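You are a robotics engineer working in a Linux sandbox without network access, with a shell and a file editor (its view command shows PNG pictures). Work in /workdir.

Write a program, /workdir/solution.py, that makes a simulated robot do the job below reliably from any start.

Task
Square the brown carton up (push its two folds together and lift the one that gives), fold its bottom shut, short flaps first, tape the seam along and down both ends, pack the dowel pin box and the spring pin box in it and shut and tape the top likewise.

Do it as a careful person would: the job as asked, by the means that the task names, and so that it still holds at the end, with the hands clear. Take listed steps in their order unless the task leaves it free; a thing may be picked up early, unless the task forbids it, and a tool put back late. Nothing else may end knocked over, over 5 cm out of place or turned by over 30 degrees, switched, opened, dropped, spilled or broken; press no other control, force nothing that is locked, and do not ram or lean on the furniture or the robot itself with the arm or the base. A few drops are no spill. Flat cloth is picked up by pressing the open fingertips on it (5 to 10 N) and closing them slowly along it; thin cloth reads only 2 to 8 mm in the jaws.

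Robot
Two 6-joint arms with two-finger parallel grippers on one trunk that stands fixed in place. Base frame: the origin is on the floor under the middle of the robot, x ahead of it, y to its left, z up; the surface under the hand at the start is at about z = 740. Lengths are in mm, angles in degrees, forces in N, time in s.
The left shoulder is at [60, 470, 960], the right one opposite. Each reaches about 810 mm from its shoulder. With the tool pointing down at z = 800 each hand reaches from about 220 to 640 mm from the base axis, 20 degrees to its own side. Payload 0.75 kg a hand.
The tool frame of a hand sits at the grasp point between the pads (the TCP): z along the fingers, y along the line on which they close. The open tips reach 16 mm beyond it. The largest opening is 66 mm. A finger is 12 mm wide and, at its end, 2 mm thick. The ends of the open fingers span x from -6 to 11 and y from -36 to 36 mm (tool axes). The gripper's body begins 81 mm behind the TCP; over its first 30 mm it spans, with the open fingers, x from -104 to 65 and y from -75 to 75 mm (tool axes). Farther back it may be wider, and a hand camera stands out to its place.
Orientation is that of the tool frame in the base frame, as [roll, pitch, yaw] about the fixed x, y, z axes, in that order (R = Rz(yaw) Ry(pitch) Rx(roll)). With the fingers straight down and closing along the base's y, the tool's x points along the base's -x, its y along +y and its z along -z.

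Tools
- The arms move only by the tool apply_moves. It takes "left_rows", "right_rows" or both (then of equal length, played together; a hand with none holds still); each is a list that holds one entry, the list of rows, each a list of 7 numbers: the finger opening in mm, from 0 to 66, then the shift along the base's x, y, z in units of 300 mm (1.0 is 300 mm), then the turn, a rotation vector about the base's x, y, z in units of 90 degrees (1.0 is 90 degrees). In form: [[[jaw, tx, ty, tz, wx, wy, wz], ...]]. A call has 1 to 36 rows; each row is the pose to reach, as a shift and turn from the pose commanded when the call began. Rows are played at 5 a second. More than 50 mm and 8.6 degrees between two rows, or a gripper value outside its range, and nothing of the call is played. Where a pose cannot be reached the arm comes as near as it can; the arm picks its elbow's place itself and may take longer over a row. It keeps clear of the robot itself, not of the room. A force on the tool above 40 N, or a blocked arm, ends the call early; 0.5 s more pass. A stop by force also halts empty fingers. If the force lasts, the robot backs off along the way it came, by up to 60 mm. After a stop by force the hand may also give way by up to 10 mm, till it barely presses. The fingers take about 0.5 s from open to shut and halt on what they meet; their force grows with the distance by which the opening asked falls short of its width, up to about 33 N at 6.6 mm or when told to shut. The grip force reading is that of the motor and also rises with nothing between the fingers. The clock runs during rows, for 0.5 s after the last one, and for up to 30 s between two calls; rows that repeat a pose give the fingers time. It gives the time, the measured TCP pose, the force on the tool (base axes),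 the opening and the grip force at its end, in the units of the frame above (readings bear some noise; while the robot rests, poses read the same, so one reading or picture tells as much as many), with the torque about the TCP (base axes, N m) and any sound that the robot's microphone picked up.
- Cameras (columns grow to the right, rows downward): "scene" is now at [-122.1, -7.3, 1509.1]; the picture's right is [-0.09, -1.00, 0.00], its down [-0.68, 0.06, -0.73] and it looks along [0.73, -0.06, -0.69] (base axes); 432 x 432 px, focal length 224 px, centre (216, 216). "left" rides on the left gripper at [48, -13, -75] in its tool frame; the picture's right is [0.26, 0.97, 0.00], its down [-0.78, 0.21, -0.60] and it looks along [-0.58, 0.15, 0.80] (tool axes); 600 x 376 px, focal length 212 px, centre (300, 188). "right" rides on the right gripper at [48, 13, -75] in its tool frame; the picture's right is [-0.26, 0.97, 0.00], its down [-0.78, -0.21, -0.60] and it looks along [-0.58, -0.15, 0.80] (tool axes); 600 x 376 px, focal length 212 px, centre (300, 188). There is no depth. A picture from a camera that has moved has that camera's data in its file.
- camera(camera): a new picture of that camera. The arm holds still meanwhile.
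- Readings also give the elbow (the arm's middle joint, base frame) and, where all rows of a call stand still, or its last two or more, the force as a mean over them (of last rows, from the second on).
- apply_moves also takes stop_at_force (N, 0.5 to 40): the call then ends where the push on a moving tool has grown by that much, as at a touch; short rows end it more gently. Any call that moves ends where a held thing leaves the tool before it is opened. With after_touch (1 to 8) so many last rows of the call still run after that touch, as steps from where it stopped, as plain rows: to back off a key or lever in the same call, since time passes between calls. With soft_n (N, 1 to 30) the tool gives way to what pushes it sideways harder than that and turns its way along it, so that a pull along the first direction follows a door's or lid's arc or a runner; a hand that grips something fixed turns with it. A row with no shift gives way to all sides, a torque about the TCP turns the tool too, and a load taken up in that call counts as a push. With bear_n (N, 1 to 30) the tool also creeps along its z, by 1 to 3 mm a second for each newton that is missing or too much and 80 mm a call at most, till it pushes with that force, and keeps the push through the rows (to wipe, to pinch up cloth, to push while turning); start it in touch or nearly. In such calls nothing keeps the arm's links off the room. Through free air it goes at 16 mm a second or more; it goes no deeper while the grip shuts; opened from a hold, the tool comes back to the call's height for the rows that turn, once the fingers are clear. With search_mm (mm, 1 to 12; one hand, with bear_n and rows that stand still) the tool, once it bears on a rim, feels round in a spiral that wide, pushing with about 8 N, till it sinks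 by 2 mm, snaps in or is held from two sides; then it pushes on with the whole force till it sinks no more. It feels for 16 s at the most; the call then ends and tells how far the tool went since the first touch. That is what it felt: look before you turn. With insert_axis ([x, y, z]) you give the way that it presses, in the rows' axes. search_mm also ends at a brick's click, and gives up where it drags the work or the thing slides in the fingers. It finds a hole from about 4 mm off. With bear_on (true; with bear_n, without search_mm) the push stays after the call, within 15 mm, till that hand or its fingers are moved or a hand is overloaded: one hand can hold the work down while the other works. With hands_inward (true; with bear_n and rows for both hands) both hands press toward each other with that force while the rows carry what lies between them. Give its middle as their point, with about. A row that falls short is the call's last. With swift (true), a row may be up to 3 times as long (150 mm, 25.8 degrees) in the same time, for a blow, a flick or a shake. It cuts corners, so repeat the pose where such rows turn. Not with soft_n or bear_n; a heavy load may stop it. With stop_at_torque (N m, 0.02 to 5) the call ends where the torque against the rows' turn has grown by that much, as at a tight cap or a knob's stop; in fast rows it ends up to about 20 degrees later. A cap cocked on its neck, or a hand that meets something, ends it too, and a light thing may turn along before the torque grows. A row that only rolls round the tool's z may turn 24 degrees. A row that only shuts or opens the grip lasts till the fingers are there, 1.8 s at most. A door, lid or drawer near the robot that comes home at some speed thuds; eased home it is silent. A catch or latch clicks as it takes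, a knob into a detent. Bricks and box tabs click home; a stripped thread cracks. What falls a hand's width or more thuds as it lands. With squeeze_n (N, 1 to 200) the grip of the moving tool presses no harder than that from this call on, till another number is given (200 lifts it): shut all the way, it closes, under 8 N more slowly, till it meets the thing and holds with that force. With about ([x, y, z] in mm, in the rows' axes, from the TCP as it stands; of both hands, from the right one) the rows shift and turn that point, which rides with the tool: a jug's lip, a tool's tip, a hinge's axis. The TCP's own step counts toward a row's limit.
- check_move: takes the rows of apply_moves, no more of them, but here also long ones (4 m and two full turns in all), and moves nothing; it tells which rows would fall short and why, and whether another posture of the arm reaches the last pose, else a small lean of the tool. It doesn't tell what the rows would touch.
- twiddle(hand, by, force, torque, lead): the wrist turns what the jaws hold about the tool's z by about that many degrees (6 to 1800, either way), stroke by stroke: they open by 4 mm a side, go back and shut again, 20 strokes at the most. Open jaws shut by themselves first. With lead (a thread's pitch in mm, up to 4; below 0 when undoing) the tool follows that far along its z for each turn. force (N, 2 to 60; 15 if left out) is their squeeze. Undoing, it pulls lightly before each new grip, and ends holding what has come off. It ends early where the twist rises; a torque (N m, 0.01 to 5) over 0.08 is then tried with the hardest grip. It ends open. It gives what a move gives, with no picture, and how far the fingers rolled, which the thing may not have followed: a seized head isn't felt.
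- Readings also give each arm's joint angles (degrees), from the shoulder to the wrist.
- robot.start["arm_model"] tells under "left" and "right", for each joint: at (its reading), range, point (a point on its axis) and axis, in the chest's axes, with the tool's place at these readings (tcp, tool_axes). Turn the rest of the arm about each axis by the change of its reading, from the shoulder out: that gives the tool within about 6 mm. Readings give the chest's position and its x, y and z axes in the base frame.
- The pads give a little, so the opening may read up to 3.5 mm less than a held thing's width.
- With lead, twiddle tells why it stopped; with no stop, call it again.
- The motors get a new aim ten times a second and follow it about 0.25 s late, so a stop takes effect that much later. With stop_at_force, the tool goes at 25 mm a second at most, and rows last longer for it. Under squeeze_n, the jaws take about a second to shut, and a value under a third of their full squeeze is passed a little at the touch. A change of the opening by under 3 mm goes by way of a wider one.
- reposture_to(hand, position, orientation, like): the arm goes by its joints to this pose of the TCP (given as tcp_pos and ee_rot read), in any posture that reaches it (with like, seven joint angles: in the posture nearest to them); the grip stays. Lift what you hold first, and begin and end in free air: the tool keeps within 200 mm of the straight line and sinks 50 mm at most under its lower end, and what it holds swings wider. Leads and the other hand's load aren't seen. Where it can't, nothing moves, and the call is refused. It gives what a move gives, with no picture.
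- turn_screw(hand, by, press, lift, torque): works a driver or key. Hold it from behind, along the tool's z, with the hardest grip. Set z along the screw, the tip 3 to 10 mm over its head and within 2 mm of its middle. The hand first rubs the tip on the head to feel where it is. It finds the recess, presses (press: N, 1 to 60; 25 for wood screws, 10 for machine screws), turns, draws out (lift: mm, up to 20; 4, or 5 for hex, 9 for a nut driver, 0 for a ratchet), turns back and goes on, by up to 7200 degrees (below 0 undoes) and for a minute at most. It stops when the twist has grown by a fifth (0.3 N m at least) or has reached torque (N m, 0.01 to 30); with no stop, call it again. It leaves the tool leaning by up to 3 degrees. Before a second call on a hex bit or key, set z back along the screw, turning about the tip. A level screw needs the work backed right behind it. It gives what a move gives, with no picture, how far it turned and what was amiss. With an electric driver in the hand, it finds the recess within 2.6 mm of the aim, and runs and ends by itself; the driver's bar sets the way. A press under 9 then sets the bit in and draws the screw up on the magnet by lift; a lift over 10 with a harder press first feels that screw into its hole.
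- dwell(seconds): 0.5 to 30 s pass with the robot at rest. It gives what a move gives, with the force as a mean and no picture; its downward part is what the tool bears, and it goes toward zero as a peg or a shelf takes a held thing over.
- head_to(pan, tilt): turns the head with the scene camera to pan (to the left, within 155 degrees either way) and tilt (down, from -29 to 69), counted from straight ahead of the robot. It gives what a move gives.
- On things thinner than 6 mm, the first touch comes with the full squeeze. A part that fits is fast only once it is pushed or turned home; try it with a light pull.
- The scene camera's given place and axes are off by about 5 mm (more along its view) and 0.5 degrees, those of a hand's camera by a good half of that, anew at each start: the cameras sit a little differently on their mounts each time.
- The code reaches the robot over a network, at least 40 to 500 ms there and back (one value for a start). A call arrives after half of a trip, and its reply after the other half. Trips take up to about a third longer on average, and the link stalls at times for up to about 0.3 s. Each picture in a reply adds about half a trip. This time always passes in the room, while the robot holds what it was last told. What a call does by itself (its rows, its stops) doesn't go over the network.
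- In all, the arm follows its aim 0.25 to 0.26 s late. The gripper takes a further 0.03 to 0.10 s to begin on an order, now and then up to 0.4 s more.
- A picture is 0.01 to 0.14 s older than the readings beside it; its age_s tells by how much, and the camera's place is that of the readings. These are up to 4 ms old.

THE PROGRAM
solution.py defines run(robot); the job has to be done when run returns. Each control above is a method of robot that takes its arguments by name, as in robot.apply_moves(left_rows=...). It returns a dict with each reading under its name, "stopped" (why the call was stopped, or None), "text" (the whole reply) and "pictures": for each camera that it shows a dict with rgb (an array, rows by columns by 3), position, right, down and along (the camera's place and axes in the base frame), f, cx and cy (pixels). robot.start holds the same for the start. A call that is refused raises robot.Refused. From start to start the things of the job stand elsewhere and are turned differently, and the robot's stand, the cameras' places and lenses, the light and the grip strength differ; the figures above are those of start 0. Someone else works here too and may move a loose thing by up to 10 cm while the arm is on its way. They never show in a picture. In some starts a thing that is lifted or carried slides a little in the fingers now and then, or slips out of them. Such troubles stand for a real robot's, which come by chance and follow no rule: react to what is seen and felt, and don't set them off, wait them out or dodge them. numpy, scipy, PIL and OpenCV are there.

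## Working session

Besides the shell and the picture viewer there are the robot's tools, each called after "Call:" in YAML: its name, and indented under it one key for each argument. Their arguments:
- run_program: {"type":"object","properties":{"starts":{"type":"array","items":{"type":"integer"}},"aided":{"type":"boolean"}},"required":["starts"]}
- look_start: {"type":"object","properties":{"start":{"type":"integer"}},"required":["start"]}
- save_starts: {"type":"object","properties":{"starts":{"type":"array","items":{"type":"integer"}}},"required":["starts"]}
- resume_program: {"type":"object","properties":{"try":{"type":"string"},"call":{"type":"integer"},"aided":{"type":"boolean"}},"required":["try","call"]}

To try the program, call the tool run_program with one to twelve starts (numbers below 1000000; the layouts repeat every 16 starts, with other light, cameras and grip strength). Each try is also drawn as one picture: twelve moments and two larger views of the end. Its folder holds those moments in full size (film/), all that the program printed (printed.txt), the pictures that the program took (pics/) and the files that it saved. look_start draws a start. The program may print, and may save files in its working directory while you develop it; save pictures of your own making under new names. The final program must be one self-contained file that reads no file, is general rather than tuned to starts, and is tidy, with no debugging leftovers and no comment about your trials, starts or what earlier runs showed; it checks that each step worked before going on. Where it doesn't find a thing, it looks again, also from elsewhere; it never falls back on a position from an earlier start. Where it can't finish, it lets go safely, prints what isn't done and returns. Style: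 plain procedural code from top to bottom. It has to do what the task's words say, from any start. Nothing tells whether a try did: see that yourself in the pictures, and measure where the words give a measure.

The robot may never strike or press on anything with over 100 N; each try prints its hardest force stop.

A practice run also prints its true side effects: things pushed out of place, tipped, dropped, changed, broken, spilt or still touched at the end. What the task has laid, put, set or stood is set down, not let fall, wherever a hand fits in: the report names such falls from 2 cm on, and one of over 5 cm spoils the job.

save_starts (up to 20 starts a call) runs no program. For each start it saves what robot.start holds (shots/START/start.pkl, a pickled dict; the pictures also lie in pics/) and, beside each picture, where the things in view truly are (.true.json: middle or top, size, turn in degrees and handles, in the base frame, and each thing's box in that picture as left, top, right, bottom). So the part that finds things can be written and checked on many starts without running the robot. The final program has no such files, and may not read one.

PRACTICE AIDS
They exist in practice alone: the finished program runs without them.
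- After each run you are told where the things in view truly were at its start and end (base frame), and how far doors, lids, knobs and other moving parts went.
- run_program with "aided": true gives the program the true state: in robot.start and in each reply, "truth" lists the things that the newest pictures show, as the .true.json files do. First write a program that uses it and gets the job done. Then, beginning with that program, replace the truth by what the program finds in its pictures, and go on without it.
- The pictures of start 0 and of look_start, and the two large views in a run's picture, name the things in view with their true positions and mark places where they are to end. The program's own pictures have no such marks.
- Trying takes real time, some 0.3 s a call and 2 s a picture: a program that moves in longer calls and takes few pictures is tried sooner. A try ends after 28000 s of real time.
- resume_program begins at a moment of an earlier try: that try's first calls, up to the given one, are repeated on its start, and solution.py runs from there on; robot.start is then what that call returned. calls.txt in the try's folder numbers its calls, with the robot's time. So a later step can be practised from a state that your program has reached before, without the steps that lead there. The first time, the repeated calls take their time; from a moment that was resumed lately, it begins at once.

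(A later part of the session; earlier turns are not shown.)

```bash
cd /workdir; sed -n 1,430p exp/job.py
```

```text
# ---------------------------------------------------------------- hands

PARK = vec(20, 0, 88)
TABLE = 740
HALF_LONG, HALF_WIDE, HALF_HIGH, FLAP = 101.75, 71.75, 50.5, 71
SHORT_HINGE, TOP = 46.5, 52.3
HEIGHTS = {-1: TABLE + HALF_HIGH + FLAP, 0: TABLE + 73.5, 1: TABLE + 55}
FLAT_TOP, BOX_TOP = TABLE + 10, TABLE + 34


def stance(x, y, course, up):
    """The carton's pose on the table: open top down (-1), lying with an open end toward the robot (0) or top up (1)."""
    a = heading(course)
    c = up * Z if up else np.cross(Z, a)
    return vec(x, y, HEIGHTS[up]), np.column_stack([a, np.cross(c, a), c])


def flat_pose(x, y, course):
    return vec(x, y, FLAT_TOP), rz(course - 90)


def course_of(pose):
    return bearing(pose[1][:, 0])


def apart(a, b, period=360):
    """How far two poses on the table are from each other: in mm and in degrees."""
    return vec(np.linalg.norm((a[0] - b[0])[:2]), abs(wrap(course_of(a) - course_of(b), period)))


def fingertips(point, along, closing):
    R = frame(along, closing)
    return point - 16 * R[:, 2], R


def tip_of(hand):
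    p, R = felt(hand)
    return p + 16 * R[:, 2]


def raised(pose, height):
    return pose[0] + height * Z, pose[1]


def reachable(hand, pose, flip=False, need=8, most=60):
    """The pose, leaning about the fingertips toward the shoulder as far as the arm's reach asks."""
    across, tip = np.cross(Z, SHOULDER[hand] - pose[0]), pose[0] + 16 * pose[1][:, 2]
    options = [turn(across, lean) @ pose[1] for lean in range(0, most + 1, 2)]
    return max(((tip - 16 * R[:, 2], R) for R in options), key=lambda o: min(slack(solve(hand, *o, flip=flip)), need))


def hover(hand, pose, flip=False, height=1010):
    return reachable(hand, raised(pose, max(height - pose[0][2], 0)), flip)


def parked(q):
    return np.r_[PARK, q[3:]]


def park(*hands):
    """Lift the hands and take them out of the way and out of the picture."""
    hands = hands or HANDS
    move(**{h: hover(h, goal_of(h), arms[h]["q"][4] < 0) for h in hands})
    sweep({h: parked(arms[h]["q"]) for h in hands})


def come_over(poses, flip=False, height=1010):
    """From where they are parked, bring the hands over these poses."""
    ends = {h: posture(h, hover(h, pose, flip, height), flip) for h, pose in poses.items()}
    for h, q in ends.items():
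        repose(h, parked(q))
    sweep(ends)


def approach(poses, flip=False, height=1010):
    """Come over the carton, and see that it is still where it was."""
    come_over(poses, flip, height)
    check_unmoved()


def holds(hand, width, tolerance):
    return abs(reading(hand, "opening") - width) < tolerance


def touch_down(*hands):
    """Go on lowering the hands till they meet something; the heights at which their tips then read."""
    free = list(hands)
    for _ in range(8):
        before = {h: tip_of(h)[2] for h in free}
        shift(**{h: -3.5 * Z for h in free})
        free = [h for h in free if before[h] - tip_of(h)[2] > 1.4 or lag(h)[2] > -3]
        if not free:
            return {h: tip_of(h)[2] for h in hands}
    raise Trouble("the fingers found nothing to touch")


# ---------------------------------------------------------------- matching the arms and the scene camera

SHOWINGS = (20, 20, -45), (70, 40, 45), (45, 10, -45), (62, -30, 45)
ZERO_MEAN, ZERO_SPREAD = vec(0, 0.5, -0.3, 0, 0.5, 0), vec(1.3, 0.7, 0.7, 3.2, 1.8, 4)


def showing_pose(hand, eye, flat, lean_in, back, roll):
    """Open fingertips on the line from the scene camera to the flat carton, the hand's bulky side turned away."""
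    sight = flat[0] + vec(15, 75 * SIDE[hand], 0) - eye
    along = turn(Y, back) @ turn(X, -SIDE[hand] * lean_in) @ -Z
    closing = turn(along, SIDE[hand] * roll) @ np.cross(sight, along)
    return reachable(hand, fingertips(eye + sight * (890 - eye[2]) / sight[2], along, closing))


def calibrate(flat):
    """Show each hand to the scene camera in several postures, and work out the joints' zeros and the picture's shift."""
    empty, sightings = look(), []
    jaws(66, 66, wait=0)
    for hand in HANDS:
        poses = [showing_pose(hand, empty["eye"], flat, *how) for how in SHOWINGS]
        come_over({hand: poses[0]})
        for pose in poses:
            swing(**{hand: pose})
            call("dwell", seconds=0.5)
            tips, match = find_fingertips(look(), empty, felt(hand))
            if match<0.8: print('   cal',hand,round(match,2),(tips-project(empty,placed(felt(hand),FINGERTIPS))).ravel()) #d
            if match > 0.7:
                sightings.append((hand, joints(hand), tips))
        park(hand)
    if min(sum(h == hand for h, *_ in sightings) for hand in HANDS) < 2:
        raise Trouble("the fingers were not seen well enough")
    fit_zeros(empty, sightings)


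def fit_zeros(view, sightings):
    """Arms like these are set up so that an upright tool is read about right; each joint by itself may be far off."""
    upright = {h: posture(h, (vec(350, 150 * SIDE[h], 900), frame(-Z, Y))) for h in HANDS}

    def errors(unknowns):
        zeros, picture_shift = dict(zip(HANDS, unknowns[:12].reshape(2, 6))), unknowns[12:]
        parts = [picture_shift / 1.8]
        for h in HANDS:
            parts += [(zeros[h] - ZERO_MEAN) / ZERO_SPREAD, (links(h, upright[h] + zeros[h])[0] - links(h, upright[h])[0] + 4 * Z) / 4.5]
        for h, q, tips in sightings:
            off = (project(view, placed(links(h, q + zeros[h]), FINGERTIPS)) + picture_shift - tips).ravel() / 0.5
            parts.append(off / (1 + off ** 2 / 6) ** 0.25)
        return np.concatenate(parts)

    fit = least_squares(errors, np.zeros(14))
    for h, zero in zip(HANDS, fit.x[:12].reshape(2, 6)):
        arms[h]["zero"] = arms[h]["zero"] + zero
    state["picture shift"] = state["picture shift"] + fit.x[12:]
    print('   zeros',fit.x[:6],fit.x[6:12],fit.x[12:],round(fit.cost,1)) #d


# ---------------------------------------------------------------- squaring up

def slide_flat(start, end):
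    """Press the fingertips of both hands on the flat carton, turn it square and slide it to a place."""
    def tips(pose, height=0):
        return {h: reachable(h, fingertips(pose[0] + pose[1] @ vec(-25, 115 * SIDE[h], height), -Z, Y), need=10) for h in HANDS}

    square = vec(end[0][0], start[0][1] + 0.25 * (end[0][1] - start[0][1]), FLAT_TOP), end[1]
    path = [between(a, b, t) for a, b in ((start, square), (square, end)) for t in (0.25, 0.5, 0.75, 1)]
    jaws(0, 0, wait=0)
    come_over(tips(start))
    move(**tips(start, 25))
    settle(*HANDS)
    check_unmoved()
    move(**tips(start), step=6)
    press(-8 * Z, -8 * Z)
    move(**{h: [tips(pose)[h] for pose in path] for h in HANDS}, step=10, turn_step=3)
    st('slid') #d
    press(0 * Z, 0 * Z, rows=2)
    move(**tips(end, 40), step=10)
    park()


def square_up(tube, wall, poke_at):
    """Push the two folds together, lift the right one, and fold the tube past square so that it stays square."""
    v = tube[1][:, 0]
    fold = vec(*tube[0][:2], 0) + (100 + 70 * cos(wall)) * v
    level, beside = {h: TABLE for h in HANDS}, {h: 0 for h in HANDS}
    begin = wall - 5 if wall > 12 else poke_at

    def poke(hand, across, height, lean):
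        along = -Z * cos(lean) - SIDE[hand] * v * sin(lean)
        return fingertips(fold + (across + beside[hand]) * v + (level[hand] + height) * Z, along, np.cross(np.cross(v, Z), along))

    def left(opened, gap=0):
        t = np.clip((opened - 35) / 40, 0, 1)
        return poke("left", gap + 1 + 3 * t, 14 * t, 37 + 15 * t)

    def right(opened, gap=0):
        lean = np.interp(opened, [25, 55], [37, 27])
        return poke("right", -201 - gap - 140 * cos(opened), np.interp(opened, [75, 105], [140, 145]) * sin(opened), lean)

    def thrust(opened):
        diagonal = unit(v * (200 + 140 * cos(opened)) - Z * 140 * sin(opened))
        return np.interp(opened, [15, 40, 100], [14, 7, 5]) * diagonal - 5 * Z * (opened > 105)

    def feel_folds():
        for gap in (6, 2, -2, -6, -10):
            move(left(begin, gap), right(begin, gap), step=4)
            give = (lag("right") - lag("left")) @ v
            if give > 8:
                beside.update({h: SIDE[h] * (gap + (give - 10) / 2) for h in HANDS})
                return
        raise Trouble("the fingers did not meet the folds")

    def open_to(*angles):
        for opened in angles:
            force = thrust(opened)
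            if opened > begin:
                move(left(opened), right(opened), step=6, turn_step=3, pushes={"left": -(force @ v) * v, "right": force})

    jaws(0, 0, wait=0)
    wide = {"left": left(0, 22), "right": right(0, 22)}
    come_over(wide)
    move(**{h: raised(p, 30) for h, p in wide.items()}, step=20)
    check_unmoved()
    move(**{h: raised(p, 5) for h, p in wide.items()}, step=20)
    level.update(touch_down(*HANDS))
    move(left(begin, 20), right(begin, 20))
    settle(*HANDS, tolerance=1.2)
    if begin < 9:
        feel_folds()
    move(left(begin), right(begin), step=4)
    press(-(thrust(begin) @ v) * v, (thrust(begin) @ v) * v)
    st(f'push {I(level.values())} {I(beside.values())}') #d
    span = np.linalg.norm(tip_of("left") - tip_of("right"))
    open_to(9, 16, 25, 35)
    print('   span',round(span),round(np.linalg.norm(tip_of("left") - tip_of("right")))) #d
    if begin < 9 and np.linalg.norm(tip_of("left") - tip_of("right")) > span - 8:
        move(left(0, 16), right(35, 50), step=8, pushes={h: 0 * Z for h in HANDS})
        raise Trouble("the fold did not lift")
    open_to(47, 60, 75, 90, 105)
    press(right=thrust(106), rows=2)
    move([raised(left(105, 16), 40), raised(left(105, 65), 70)], step=12, pushes={"left": 0 * Z})
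    for opened in (115, 123, 129, 133, 137, 141):
        moved = move(right=right(opened), step=6, pushes={"right": thrust(opened)}, may_stop=True)
        if not moved or (opened > 125 and lag("right") @ v > 3):
            break
    st(f'arc {opened} h {tip_of("right")[2]-level["right"]:.0f}',['right']) #d
    call("dwell", seconds=4)
    for opened in (125, 110, 95):
        move(right=right(opened), step=8, pushes={"right": thrust(opened) * (opened - 95) / 40})
    move(right=raised(right(90, 25), 25), step=10)
    park()


# ---------------------------------------------------------------- turning the carton

def clamp(hand, pose, line, tilt, spot, reach):
    """Open fingertips so far from the carton's middle, closing along a line and at a spot given in the carton's axes."""
    p, R = pose
    out, closing = SIDE[hand] * R[:, 0], R @ line
    up = np.cross(out, closing)
    up *= np.sign(up[2])
    along = -out * cos(tilt) - up * sin(tilt)
    side = np.sign(np.cross(along, closing)[2])
    return fingertips(p + R @ spot + out * reach, along, side * closing)


def carry(poses, lift, line, tilt, spot, squeeze, flip=False, jaw=66, half=103.5):
    """Take the carton through poses between both hands, which bear on the walls that are half away along the poses' x."""
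    start, end = poses[0], poses[-1]
    path = [start, start, start, raised(start, lift)]
    for a, b in zip(poses, poses[1:]):
        parts = steps(a, b, 40, 9)
        path += [raised(between(a, b, t), lift * (1 + 0.7 * sin(180 * t))) for t in np.arange(1, parts + 1) / parts]
    path += [raised(end, min(lift, 10)), raised(end, 1)]

    def both(pose, depth):
        return {h: clamp(h, pose, line, tilt, spot, half - depth) for h in HANDS}

    def wide_of(pose):
        """Both hands off the walls, as far as the robot's base plate leaves room."""
        fits = (gap for gap in (50, 40, 32) if all(placed(p, FINGER_SHAPE)[:, 0].min() > 205 for p in both(pose, -gap).values()))
        return both(pose, -next(fits, 25))

    jaws(jaw, jaw, wait=0)
    approach(wide_of(start), flip)
    move(**{h: [wide_of(start)[h], both(start, -25)[h]] for h in HANDS})
    settle(*HANDS)
    for h in HANDS:
        arms[h]["trim"] = SIDE[h] * 0.6 * squeeze * start[1][:, 0]
    for k, pose in enumerate(path):
        move(**both(pose, squeeze), step=12 if 0 < k < len(path) - 1 else 6, turn_step=4)
        dbg_carry(k,pose,len(path)) #d
        a = pose[1][:, 0]
        if (tip_of("left") - tip_of("right")) @ a < 2 * half - 17 - squeeze / 2 and k > 1:
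            raise Trouble("the carton is not firm between the hands")
        lags = {h: lag(h) for h in HANDS}
        preload = np.mean([-SIDE[h] * (lags[h] + arms[h]["trim"]) @ a for h in HANDS])
        gap = (lags["left"] - lags["right"]) @ a / 2
        for h in HANDS:
            arms[h]["trim"] = arms[h]["trim"] + 0.6 * (lags[h] + SIDE[h] * (preload - squeeze - gap) * a)
            arms[h]["trim"][2] = max(arms[h]["trim"][2], -5)
    move(**both(end, 0), step=4)
    for h in HANDS:
        arms[h]["trim"] = np.zeros(3)
    move(**both(end, -25), step=5)
    move(**wide_of(end), step=10)
    park()


def slew(start, end, firmness):
    """Turn and shift the standing carton: the empty one clear of the table, the upright one pushed the way the hands bear."""
    lift, squeeze, half, poses = 6, 4, 103.5, [start, end]
    if start[1][2, 2] > 0:
        way = end[0] - start[0]
        via = (end[0], start[1]) if abs(way @ start[1][:, 0]) > abs(way @ end[1][:, 0]) else (start[0], end[1])
        lift, squeeze, poses = 1, 10, [start, via, end]
        if course_of(start) < 65 and apart(start, end)[1] < 15 and abs(way @ start[1][:, 1]) > max(abs(way @ start[1][:, 0]), 10):
            half, squeeze, poses = 73.5, 7, [(p, R @ rz(90)) for p, R in (start, end)]
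    carry(poses, lift, Y, 62, start[1].T @ (25 * Z), squeeze * firmness, half=half)


def lay_down(start, end):
    """A quarter turn of the taped carton that brings its open top toward the robot."""
    top = unit(end[1].T @ Z + start[1].T @ Z)
    carry([start, end], 30, np.cross(X, top), 38, 10 * Z + end[1].T @ (5 * Z), 9, flip=True, jaw=24)


def stand_up(start, end):
    """Pinch the upper flap of the lying carton's near end and raise that end, the far edge sliding on the table."""
    courses = course_of(start), course_of(end)
    far = end[0][2] - TABLE
    edges = [vec(*pose[0][:2], TABLE) + d * heading(course - 90) for pose, course, d in zip((start, end), courses, (far, -73.5))]

    def pinch(tipped, tilt, sign, depth=28):
        t = np.clip((tipped - 15) / 65, 0, 1)
        a = heading(courses[0] + t * (courses[1] - courses[0]))
        ahead = np.cross(a, Z)
        edge = edges[0] + t * (edges[1] - edges[0]) + (3 - 5 * t + 8 * sin(180 * t)) * Z
        hinge = edge + turn(a, tipped) @ (145 * Z - (far + HALF_HIGH) * ahead)
        R = turn(a, tilt)
        return fingertips(hinge - (FLAP - depth) * R @ ahead, R @ (ahead * cos(20) + a * sin(20)), sign * R @ Z)

    def route(sign):
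        p, R = pinch(0, 25, sign)
        astride = p + vec(0, 0, -22), R
        return [(astride[0] - 60 * np.cross(start[1][:, 0], Z), R), astride,
                *[pinch(tipped, max(25, 8 + 0.94 * tipped), sign) for tipped in range(10, 91, 10)]]

    flip, way = max(((flip, route(sign)) for sign in (1, -1) for flip in (False, True)), key=lambda o: room("right", o[1], o[0]))
    jaws(right=66, wait=0)
    approach({"right": way[0]}, flip)
    move(right=way[0], step=20)
    settle("right")
    move(right=way[1:3], step=8)
    jaws(right=0, wait=4)
    if not holds("right", 3, 2):
        raise Trouble("the fingers did not get the flap")
    for pose in way[3:]:
        move(right=pose, step=12, turn_step=4)
    st('end',['right']); cs() #d
    jaws(right=40)
    shift(right=-50 * way[-1][1][:, 2], step=12)
    park("right")


# ---------------------------------------------------------------- flaps

def short_flap_pose(hand, pose, radius, fold, lean, opening=66):
    """The inner one of the open fingers on a short flap that is folded inward by so many degrees."""
    a = pose[1][:, 0]
    out = SIDE[hand] * a
    tip = pose[0] + out * (HALF_LONG - radius * sin(fold)) + Z * (SHORT_HINGE + radius * cos(fold)) + 8 * np.cross(a, Z)
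    p, R = fingertips(tip, -Z * cos(lean) - out * sin(lean), a)
    return p + SIDE[hand] * R[:, 1] * opening / 2, R


def long_flap_pose(hand, pose, radius, fold, lean, aslant=0.7):
    """Shut fingertips on a long flap that is folded inward by so many degrees."""
    a = pose[1][:, 0]
    out = SIDE[hand] * np.cross(Z, a)
    along = -Z - out * np.tan(np.radians(lean)) - aslant * SIDE[hand] * a
    tip = pose[0] + out * (HALF_WIDE - radius * sin(fold)) + Z * (HALF_HIGH + radius * cos(fold))
    return reachable(hand, fingertips(tip, along, np.cross(along, -out)), need=14, most=30)


def flap_routes(place, pose, way, right_way=None):
    return {h: [place(h, pose, *w) for w in ways] for h, ways in zip(HANDS, (way, right_way or way))}


def begin_at(routes, jaw, height):
    """Bring both hands down to the first poses of their routes."""
    first = {h: route[0] for h, route in routes.items()}
    jaws(jaw, jaw, wait=0)
    approach(first, height=height)
    move(**first, step=15)
    settle(*HANDS)


def fold_short_flaps(pose):
    """Push each short flap in while the other hand backs the carton; pinch both so that they spring back to about level."""
    def go(hands, *way, **options):
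        move(**{h: [short_flap_pose(h, pose, *w) for w in way] for h in hands}, **options)

    inward = (50, -22, 34), (45, -6, 32), (42, 15, 30), (40, 45, 25), (38, 70, 20), (37, 90, 15), (38, 112, 12)
    astride = 46, 128, 8
    begin_at(flap_routes(short_flap_pose, pose, [(40, -70, 42)], [(62, -45, 34)]), 66, pose[0][2] + 160)
    go(["left"], (10, -30, 42), step=6)
    go(["right"], *inward, step=5)
    go(["right"], (40, 70, 15), (50, 20, 25), (40, -50, 38), (28, -115, 42), step=12)
    go(["right"], (13, -155, 42), step=6)
    go(["left"], (26, -65, 42), (56, -45, 34), step=10)
    go(["left"], *inward, astride, step=5)
    go(["right"], (28, -115, 42), (45, -40, 35), (60, 20, 20), step=12)
    go(["right"], (45, 50, 15), (38, 90, 12), (38, 112, 10), astride, step=5)
    for opening in (50, 36, 24, 16, 11):
        jaws(opening, opening, wait=1, loose=True)
    call("dwell", seconds=3)
    st('pinch'); cs() #d
    jaws(24, 24, wait=2, loose=True)
    jaws(66, 66, wait=2, loose=True)
    go(HANDS, (38, 112, 10), (30, 90, 10), (90, 10, 20), step=12)
    park()


def fold_long_flaps(pose, spread):
    """Fold the near flap in while the right hand backs the carton, then the far one while the left holds it down."""
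    def go(hand, *way, force=0, step=5):
        fold = way[-1][1]
        push = force * (SIDE[hand] * np.cross(pose[1][:, 0], Z) * cos(fold) - Z * sin(fold))
        move(**{hand: [long_flap_pose(hand, pose, *w) for w in way]}, step=step, pushes={hand: push})

    near = [(88, -85, 40), (66, -82, 40), (60, -62, 38), (54, -42, 33), (48, -24, 28)] if spread else [(54, -32, 28)]
    lean = 38 if spread else 22
    beside = pose[0] - 135 * spread * pose[1][:, 0], pose[1]
    begin_at({"left": [long_flap_pose("left", pose, *near[0])], "right": [long_flap_pose("right", beside, 36, -70, lean)]},
```

```bash
cd /workdir; sed -n 431,845p exp/job.py
```

```text
             0, pose[0][2] + 160)
    go("right", (36, -70, lean), step=15)
    go("right", (10, -30, lean))
    far = [(26, -62, lean), (56, -42, 25), (50, -24, 25)] if spread else [(22, -50, lean), (48, -20, lean)]
    for hand, way in (("left", near), ("right", far)):
        go(hand, *way, (46, -6, 22), step=6)
        go(hand, (43, 15, 20), (42, 35, 20), force=5)
        go(hand, (41, 52, 20), (40, 70, 20), force=9)
        go(hand, (40, 92, 20), force=16 if hand == "left" else 12)
    call("dwell", seconds=2)
    move(**flap_routes(long_flap_pose, pose, [(44, 55, 20), (110, 10, 15)]), step=12, pushes={h: 0 * Z for h in HANDS})
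    park()


def spread_short_flaps(pose):
    routes = flap_routes(short_flap_pose, pose, [(58, 32, 8), (52, 5, 8), (52, -20, 5), (52, -45, 5)])
    begin_at(routes, 66, 1000)
    move(**routes, step=6)
    call("dwell", seconds=2)
    move(**flap_routes(short_flap_pose, pose, [(52, -20, 5), (55, 5, 8), (110, 5, 12)]), step=10)
    park()


def spread_long_flaps(pose):
    """Bend the long flaps outward, the near one far, so that a hand fits into the carton."""
    outward = [(np.interp(fold, [-30, 5, 25], [50, 56, 62]), fold, 5, np.interp(fold, [-60, 5], [0.35, 0.7]))
               for fold in (25, 5, -10, -20, -32, -45, -58, -70, -85, -100, -112)]
    inward = [*outward[8:0:-2], (90, 5, 5, 0.7)]
    routes, returns = (flap_routes(long_flap_pose, pose, way, [(r, max(fold, -45), 5) for r, fold, *_ in way])
                       for way in (outward, inward))
    begin_at(routes, 0, 1000)
    move(**routes, step=6)
    st('spread'); cs() #d
    call("dwell", seconds=3)
    move(**returns, step=8)
    park()


# ---------------------------------------------------------------- tape

GUN_LOAD = 0.5, vec(55, -5, 55)
GUN_HOLD = vec(130, 19, 135), frame(vec(sin(46), 0, -cos(46)), -Y).T


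def gun_pose(carton, along, height, pitch, aside=0, hold=GUN_HOLD):
    """The left hand's pose that has the roller at a place of the seam's frame, the handle leading and raised by pitch.

    A low handle also points a little to the left, so that a push on the roller keeps the gun against its stop in the hand."""
    t = carton[1][:, 0]
    left = np.cross(Z, t)
    gun = np.column_stack([-cos(pitch) * t - sin(pitch) * Z, cos(pitch) * Z - sin(pitch) * t, left])
    R = rz(np.interp(pitch, [10, 50], [6, 0])) @ gun @ hold[1].T
    return carton[0] + along * t + aside * left + (TOP + height) * Z - R @ hold[0], R


def bar_pose(carton, aside, height, along=22, lean=58):
    """The right hand's shut fingers laid across the seam."""
    t = carton[1][:, 0]
    left = np.cross(Z, t)
    d = left * sin(lean) - Z * cos(lean)
    pose = fingertips(carton[0] + along * t + aside * left + (TOP + height) * Z, d, np.cross(t, d))
    return reachable("right", pose, need=14, most=16)


def taping_place(up):
    """Where both hands reach the whole seam best."""
    return stance(315, 8, 43, up) if up < 0 else stance(327, 11, 46, up)


def handle_pose(gun, tilt=0):
    return gun[0] + gun[1] @ vec(50, 0, -7), gun[1] @ frame(vec(sin(tilt), 0, -cos(tilt)), -Y)


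def within_roll(gun, route):
    """The gun's pose, turned about the grip as little as the wrist's range asks for a route."""
    for yaw in range(0, 25, 2):
        turned = gun[0] + gun[1] @ (50 * X - 50 * heading(yaw)), gun[1] @ rz(yaw)
        if room("left", route(turned)) > 2:
            break
    return turned


def take_gun(gun):
    """Lift the gun with a light grip, so that it swings against its stop in the hand, then grip it hard."""
    def grip_on(pose):
        return handle_pose(within_roll(pose, lambda g: [raised(handle_pose(g, 20), z) for z in (0, 130)]), 20)

    grip = grip_on(gun)
    jaws(60, wait=0)
    come_over({"left": grip})
    move([raised(grip, 80), raised(grip, 45)])
    settle("left")
    grip = grip_on(closer_look("left", find_gun, gun, 360))
    move([raised(grip, 35), grip], step=10)
    settle("left", tolerance=3, tries=1)
    jaws(0, wait=5)
    st('gun',['left']) #d
    if not holds("left", 22, 4):
        raise Trouble("the fingers did not get the tape gun's handle")
    arms["left"]["load"] = GUN_LOAD
    move(raised(grip, 130), step=10, hold=5, squeeze_n=18)
    move(reachable("left", raised(grip, 330), need=30), step=15, hold=3, squeeze_n=200)
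    print('   lifted',reading('left','opening'),reading('left','grip_force'),hang_true()) #d
    repose("left", arms["left"]["q"])


def put_gun(gun):
    def route(g):
        return [reachable("left", raised(handle_pose(g, 25), 280), need=2), raised(handle_pose(g, 25), 90), raised(handle_pose(g, 20), 4)]

    gun = within_roll((gun[0] + vec(-6, 10, 0), gun[1]), route)
    high, near, down = route(gun)
    swing(high)
    move(near, step=15)
    settle("left")
    move(down, step=6, may_stop=True)
    arms["left"]["load"] = NO_LOAD
    jaws(0, wait=1, loose=True)
    jaws(50)
    move(raised(handle_pose(gun, 10), 120))
    park("left")


def relay_gun(gun, rest, blocks):
    """Lift a fallen gun by the end of its handle so that it hangs, and lay it down on its side plate.

    Where the hand has no room at that end, drag the gun into the open by the middle of its handle."""
    def route(at, side, tilt, last_tilt):
        closing = side * unit(np.cross(Z, gun[1][:, 0]))
        grip = np.maximum(placed(gun, at * X), (0, -999, TABLE + 18)), frame(turn(closing, side * tilt) @ -Z, closing)
        if at > 0:
            dragged = vec(*placed(rest, at * X)[:2], grip[0][2] + 6), rz(course_of(rest) - course_of(gun)) @ grip[1]
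            return [raised(grip, 110), grip, raised(grip, 6)], [raised(grip, 6), (between(grip, dragged, 0.5)[0] + 3 * Z, grip[1]), dragged]
        across = closing @ gun[1]
        on_edge = abs(across[2]) > abs(across[1])
        R = rest[1] @ frame(ry(last_tilt) @ -Z, np.sign(-across[2] if on_edge else across[1]) * Y)
        laying = [(placed(rest, vec(np.interp(lean, [55, 85], [nose, 250]), 0, -29) + ry(-lean) @ vec(30 * sin(lean), 0, 282)), R)
                  for lean in range(0, 91, 10)]
        if on_edge:
            laying[-1] = raised(laying[-1], 15)[0], turn(rest[1][:, 0], -48) @ R
        high = raised(laying[0], 45)
        return [raised(grip, 70), grip, (vec(*gun[0][:2], TABLE + 330), grip[1])], [(high[0], turn(rest[1][:, 1], 35) @ R), high, *laying]

    def worth(lifting, laying):
        free = min(clearance(pose, HAND_SHAPE, blocks) for pose in lifting[:2])
        return min(room("left", lifting), room("left", laying), 8) + min(free, 15) + 10 * (len(laying) > 3)

    nose = 470 - rest[0][0]
    ways = product((-34, 45), (1, -1), (0, 20, -20, 35, -35), (-15, -25, 0))
    lifting, laying = max((route(*way) for way in ways), key=lambda r: worth(*r))
    print('   relay',len(laying),round(worth(lifting,laying)),I(solve('left',*lifting[1])),I(solve('left',*laying[1]))) #d
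    jaws(60, wait=0)
    come_over({"left": lifting[0]})
    move(lifting[0])
    settle("left")
    move(lifting[1], step=8)
    jaws(0, wait=5)
    if not holds("left", 28, 11):
        raise Trouble("the fingers did not get the fallen tape gun")
    try:
        move(lifting[2], step=10, hold=4)
        st('hang'+gtruth(),['left']) #d
        swing(laying[0])
    finally:
        if holds("left", 28, 11):
            move(laying, step=10, turn_step=4, may_stop=True)
    st('laid'+gtruth(),['left']) #d
    jaws(54, wait=4, loose=True)
    shift(-70 * laying[-1][1][:, 2], step=10)
    park("left")


def hold_flaps(carton):
    """Press one long flap down with the left hand, and lay the right hand's fingers across both in its stead."""
    def flap(radius, fold):
        return long_flap_pose("left", carton, radius, fold, 35)

    jaws(0, 0, wait=0)
    approach({"left": flap(70, 10), "right": bar_pose(carton, -30, 100)}, height=carton[0][2] + 130)
    move(flap(46, 20), step=10)
    settle(*HANDS)
    move([flap(42, 45), flap(41, 65)], step=5, pushes={"left": -6 * Z})
    move(flap(40, 92), step=5, pushes={"left": -15 * Z})
    move(right=bar_pose(carton, 14, 55), step=15)
    settle("right")
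    move(right=bar_pose(carton, 16, 0), step=6, pushes={"right": -5 * Z})
    press(-5 * Z, -16 * Z)
    move([flap(44, 55), flap(90, 10)], step=12, pushes={"left": 0 * Z})
    st('bar',['right']); cs() #d
    park("left")


def tape_seam(carton):
    """Lay one strip up the near end, along the seam and down the far end, and cut it."""
    t = carton[1][:, 0]
    axes = np.array([t, np.cross(Z, t), Z])
    trim, seen_holds, now = np.zeros(3), [GUN_HOLD, GUN_HOLD], [60]

    def hold(pitch):
        return between(*seen_holds, np.interp(pitch, [10, 78], [0, 1]))

    def roll(*way, step=6, turn_step=2):
        now[0] = way[-1][2]
        poses = [gun_pose(carton, s + trim[0], z + trim[2], pitch, trim[1] + sum(aside), hold(pitch)) for s, z, pitch, *aside in way]
        move(poses, step=step, turn_step=turn_step)
        gs(carton,str(way[-1])+'b'+I(behind()),hold(now[0])) #d

    def behind():
        """How far the roller stays behind its goal, along the seam, aside and upward."""
        (p, R), (p_felt, R_felt) = goal_of("left"), felt("left")
        return axes @ (p - p_felt + (R - R_felt) @ hold(now[0])[0])

    def lean_on(axis, wanted, *place, tries=3):
        """Move the goal till the roller bears on the carton with the wanted give."""
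        for _ in range(tries):
            roll(place, step=5)
            error = wanted - behind()[axis]
            if abs(error) < (3, 0, 1.5)[axis]:
                return
            trim[axis] += np.clip(error, -10, 10)

    roll((0, 110, 60, 200), (40, 80, 30, 100), (90, 45, 10, 25), step=25, turn_step=5)
    seen_holds[:] = [see_held_gun(GUN_HOLD)] * 2
    roll((20, 85, 45, 60), (-115, 60, 78, 25), step=25, turn_step=5)
    seen_holds[1] = see_held_gun(seen_holds[0])
    roll((-148, 35, 78), (-148, 0, 84), (-140, -56, 94, -4), step=15, turn_step=4)
    state["heard"] = ""
    roll((-112, -54, 94, -4), step=4)
    lean_on(0, 21, -86, -46, 94, -4)
    for height in range(-2, 48, 8):
        on_corner = behind()[0] < 10
        roll((-86, height, 94, -4), step=4)
        if on_corner or behind()[0] < 5:
            break
    trim[2] = height - 8
    state["near end ripped"] = state["heard"].count("rip") > 1
    roll((-82, 8, 86, -2), (-76, -8, 78))
    lean_on(2, -19, -70, -8, 78)
    if behind()[0] > 20:
        raise Trouble("the roller caught on the carton's edge")
    trim[0], state["heard"] = 0, ""
    roll((-35, -8, 78), step=5)
    press(right=0 * Z, rows=2)
    move(right=[bar_pose(carton, *w) for w in ((15, 22, 30), (-50, 35, 30), (-50, 30, -75), (-38, 10, -76))], step=20)
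    move(right=bar_pose(carton, -38, -4, -76), step=6)
    press(right=-16 * Z)
    st('hold',['right']); cs() #d
    for along, pitch in ((-15, 68), (5, 54), (25, 38), (45, 22), (62, 8)):
        lean_on(2, np.interp(pitch, [10, 50], [-17.5, -19]), along, -8, pitch, -3, tries=1)
    for along in range(76, 180, 8):
        roll((along, -8, 4, -4), step=4)
        if behind()[2] > -7:
            break
    upright = carton[1][2, 2] > 0
    trim[0] = along - 121
    roll((121, -12, 3, -6))
    state.update({"strip torn": "snap" in state["heard"], "heard": ""})
    trim[1] = -9 if upright else 1
    lean_on(0, -15, 102, -12, 3, tries=2)
    if "rip" not in state["heard"]:
        trim[1] += -10 if upright else 10
        roll((102, -12, 3), step=4)
    roll((102, -42, 3), step=4)
    roll((110, -42, 20), (114, -44, 40), (114, -44, 78), step=5, turn_step=3)
    roll((140, -40, 75), (160, 20, 65), (100, 110, 60, 200), step=20, turn_step=5)
    press(right=0 * Z, rows=2)
    move(right=[bar_pose(carton, -38, 15, -76), bar_pose(carton, -70, 70, -76)], step=15)
    park("right")


# ---------------------------------------------------------------- packing

HAND_SHAPE = np.array([[x, y, -72] for x in (-20, 20) for y in range(-78, 79, 26)]
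                      + [[x, y, z] for x, z in ((65, -70), (65, -95), (-70, -95), (-120, -95), (-120, -140)) for y in (-28, 28)]
                      + [[x, y, z] for x in (-38, 38) for y in (-38, 38) for z in (-125, -165, -205)], float)
FINGER_SHAPE = np.array([[x, y, z] for x, y, z in product((-8, 8), (-38, 38), (16, -5))], float)
BOX_LOAD, BOX_GRIP, BOX_WIDTHS = (0.2, 10 * Z), 22, (40, 10)
BOX_OUTLINE = np.array([[x, y, -15] for x in (-55, -27, 0, 27, 55) for y in (-22.5, 0, 22.5)], float)


def clearance(pose, shape, blocks):
    """The least distance of a shape's points from blocks, each given by its pose and two corners."""
    points = pose[0] + shape @ pose[1].T
    least = 99
    for (p, R), low, high in blocks:
        local = (points - p) @ R
        beyond = np.maximum(np.array(low) - local, local - high)
        least = min(least, (np.linalg.norm(np.maximum(beyond, 0), axis=1) + np.minimum(beyond.max(1), 0)).min())
    return least


def gun_blocks(gun):
    return [(gun, (-55, -15, -30), (80, 15, 15)), (gun, (75, -30, -30), (190, 88, 30)), (gun, (190, -45, -30), (252, 30, 30))]


def box_block(box):
    return box, (-55, -22.5, -34), (55, 22.5, 0)


def open_carton_blocks(carton):
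    return [(carton, (-104, -74, -60), (104, 74, 60)), (carton, (-100, -94, 85), (100, 135, 122)),
            (carton, (-124, -70, 85), (124, 70, 118)), (carton, (-112, -84, 60), (112, 110, 85))]


def rake_pose(hand, box):
    """Fingertips on a box's top, leaning as far as the reach asks; on a very far box, off its middle."""
    back = (SHOULDER[hand] - box[0]) * [1, 1, 0]
    beyond = max(np.linalg.norm(back) - 700, 0)
    spot = placed(box, np.clip(2 * beyond * unit(back) @ box[1], (-36, -8, 0), (36, 8, 0)))
    return raised(reachable(hand, fingertips(spot + 25 * Z, -Z, np.cross(back, Z)), need=6 - min(beyond / 5, 2), most=50), -25)


def box_grip(hand, top, back, lean=0):
    """Fingers astride a box, the hand's bulky side toward back."""
    return reachable(hand, fingertips(top + 4 * back - BOX_GRIP * Z, turn(back, lean) @ -Z, np.cross(Z, back)), need=5, most=12)


def plan_fetch(box, blocks):
    """Which hand takes a box, with which side, and from where it can; the worth of that plan comes first."""
    best = (-np.inf,)
    spots = [box[0]] + [vec(x, y, BOX_TOP) for x in range(455, 560, 15) for y in range(-270, 271, 20)]
    rakes = {h: rake_pose(h, box) for h in HANDS}
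    for hand, spot in product(HANDS, spots):
        way = np.linalg.norm(spot - box[0])
        far = [np.linalg.norm((p - SHOULDER[hand])[:2]) for p in (box[0], spot)]
        if far[1] > (565 if way else 580) or way > 250 or -way < best[0] or slack(solve(hand, *rakes[hand])) < 0:
            continue
        for back in (box[1][:, 0], -box[1][:, 0]):
            grip = box_grip(hand, spot, back)
            if slack(solve(hand, *grip)) < 4:
                continue
            free = [clearance(grip, HAND_SHAPE, blocks), clearance(grip, FINGER_SHAPE, blocks) + 8]
            if way:
                for t in np.linspace(0.2, 1, 5):
                    free += [clearance((box[0] + t * (spot - box[0]), box[1]), BOX_OUTLINE, blocks) + 8,
                             clearance((rakes[hand][0] + t * (spot - box[0]), rakes[hand][1]), HAND_SHAPE, blocks) + 8]
                free = np.array(free) - 12
            worth = 3 * min(*free, 20) + 12 * min(*free, 8) - 96 - way - 60 * (way > 0) - max(far[0] - 715, 0)
            if worth > best[0]:
                best = worth, hand, spot, back, min(free)
    return best


def rake(hand, box, end, find):
    """Press the fingertips on a box's top, behind its middle so that it does not tip, and draw it to a place."""
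    jaws(**{hand: 66}, wait=0)
    come_over({hand: rake_pose(hand, box)})
    move(**{hand: raised(rake_pose(hand, box), 55)}, step=20)
    settle(hand)
    box = closer_look(hand, find, box, 180)
    way, across = (end - box[0]) * [1, 1, 0], box[1][:, 1]
    first = rake_pose(hand, (vec(*box[0][:2], BOX_TOP) - 7 * (unit(way) @ across) * across, box[1]))
    R = first[1] @ ry(max(np.degrees(np.arccos(-first[1][2, 2])) - 30, 0))
    last = fingertips(placed(first, 16 * Z) + 1.1 * way, R[:, 2], R[:, 1])
    jaws(**{hand: 18}, wait=0)
    move(**{hand: [raised(first, 30), raised(first, 5)]}, step=15)
    move(**{hand: raised(first, -2)}, step=6)
    press(**{hand: -9 * Z})
    move(**{hand: raised(last, -2)}, step=10)
    press(**{hand: 0 * Z}, rows=2)
    shift(**{hand: 40 * Z + lag(hand) * [-1, -1, 0]}, step=10)
    park(hand)


def take_box(hand, box, back, find):
    """Grip a box across and lift it; the pose in which it was gripped."""
    grip = box_grip(hand, box[0], back)
    jaws(**{hand: 66}, wait=0)
    come_over({hand: grip}, height=1000)
    move(**{hand: [reachable(hand, raised(grip, 120)), raised(grip, 75), raised(grip, 42)]})
    settle(hand)
    box = closer_look(hand, find, box, 180)
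    grip = box_grip(hand, box[0], box[1][:, 0] * np.sign(box[1][:, 0] @ back))
    move(**{hand: [raised(grip, 36), grip]}, step=8)
    settle(hand, tolerance=3, tries=1)
    jaws(**{hand: 0}, wait=4)
    st('shut',[hand]) #d
    if not holds(hand, *BOX_WIDTHS):
        raise Trouble("the fingers did not get the box")
    arms[hand]["load"] = BOX_LOAD
    return grip


def release_box(hand, above):
    arms[hand]["load"] = NO_LOAD
    jaws(**{hand: 50}, wait=3)
    move(**{hand: above}, step=12)
    park(hand)


def put_box_back(hand, grip):
    move(**{hand: hover(hand, goal_of(hand), height=1000)}, step=15)
    swing(**{hand: hover(hand, grip, height=1000)})
    move(**{hand: [raised(grip, 60), grip]}, step=10, may_stop=True)
    release_box(hand, raised(grip, 60))


def stow_box(hand, grip, carton, slot, final):
    """Set the held box down across the carton's floor, so far (final) into its left (1) or right (-1) half."""
    a = carton[1][:, 0]
    top = vec(*carton[0][:2], placed(grip, 16 * Z)[2] + BOX_GRIP + 12)

    def over(offset, height):
        return raised(box_grip(hand, top + slot * offset * a, np.cross(Z, a), -8 * slot), height)

    move(**{hand: [raised(grip, 60), hover(hand, grip, height=1000)]}, step=15)
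    swing(**{hand: hover(hand, over(30, 0), height=1000)})
    move(**{hand: reachable(hand, over(30, 130), need=5)}, step=15)
    settle(hand)
    for offset, height in ((31, 70), (34, 35), (34, 12), (final, 5), (final, -2)):
        move(**{hand: over(offset, height)}, step=8)
        if height<20: st(str(height),[hand]) #d
        if height - lag(hand)[2] > max(height + 14, 24):
            raise Trouble("the box did not go down into the carton")
    release_box(hand, reachable(hand, over(final, 130), need=5))
```

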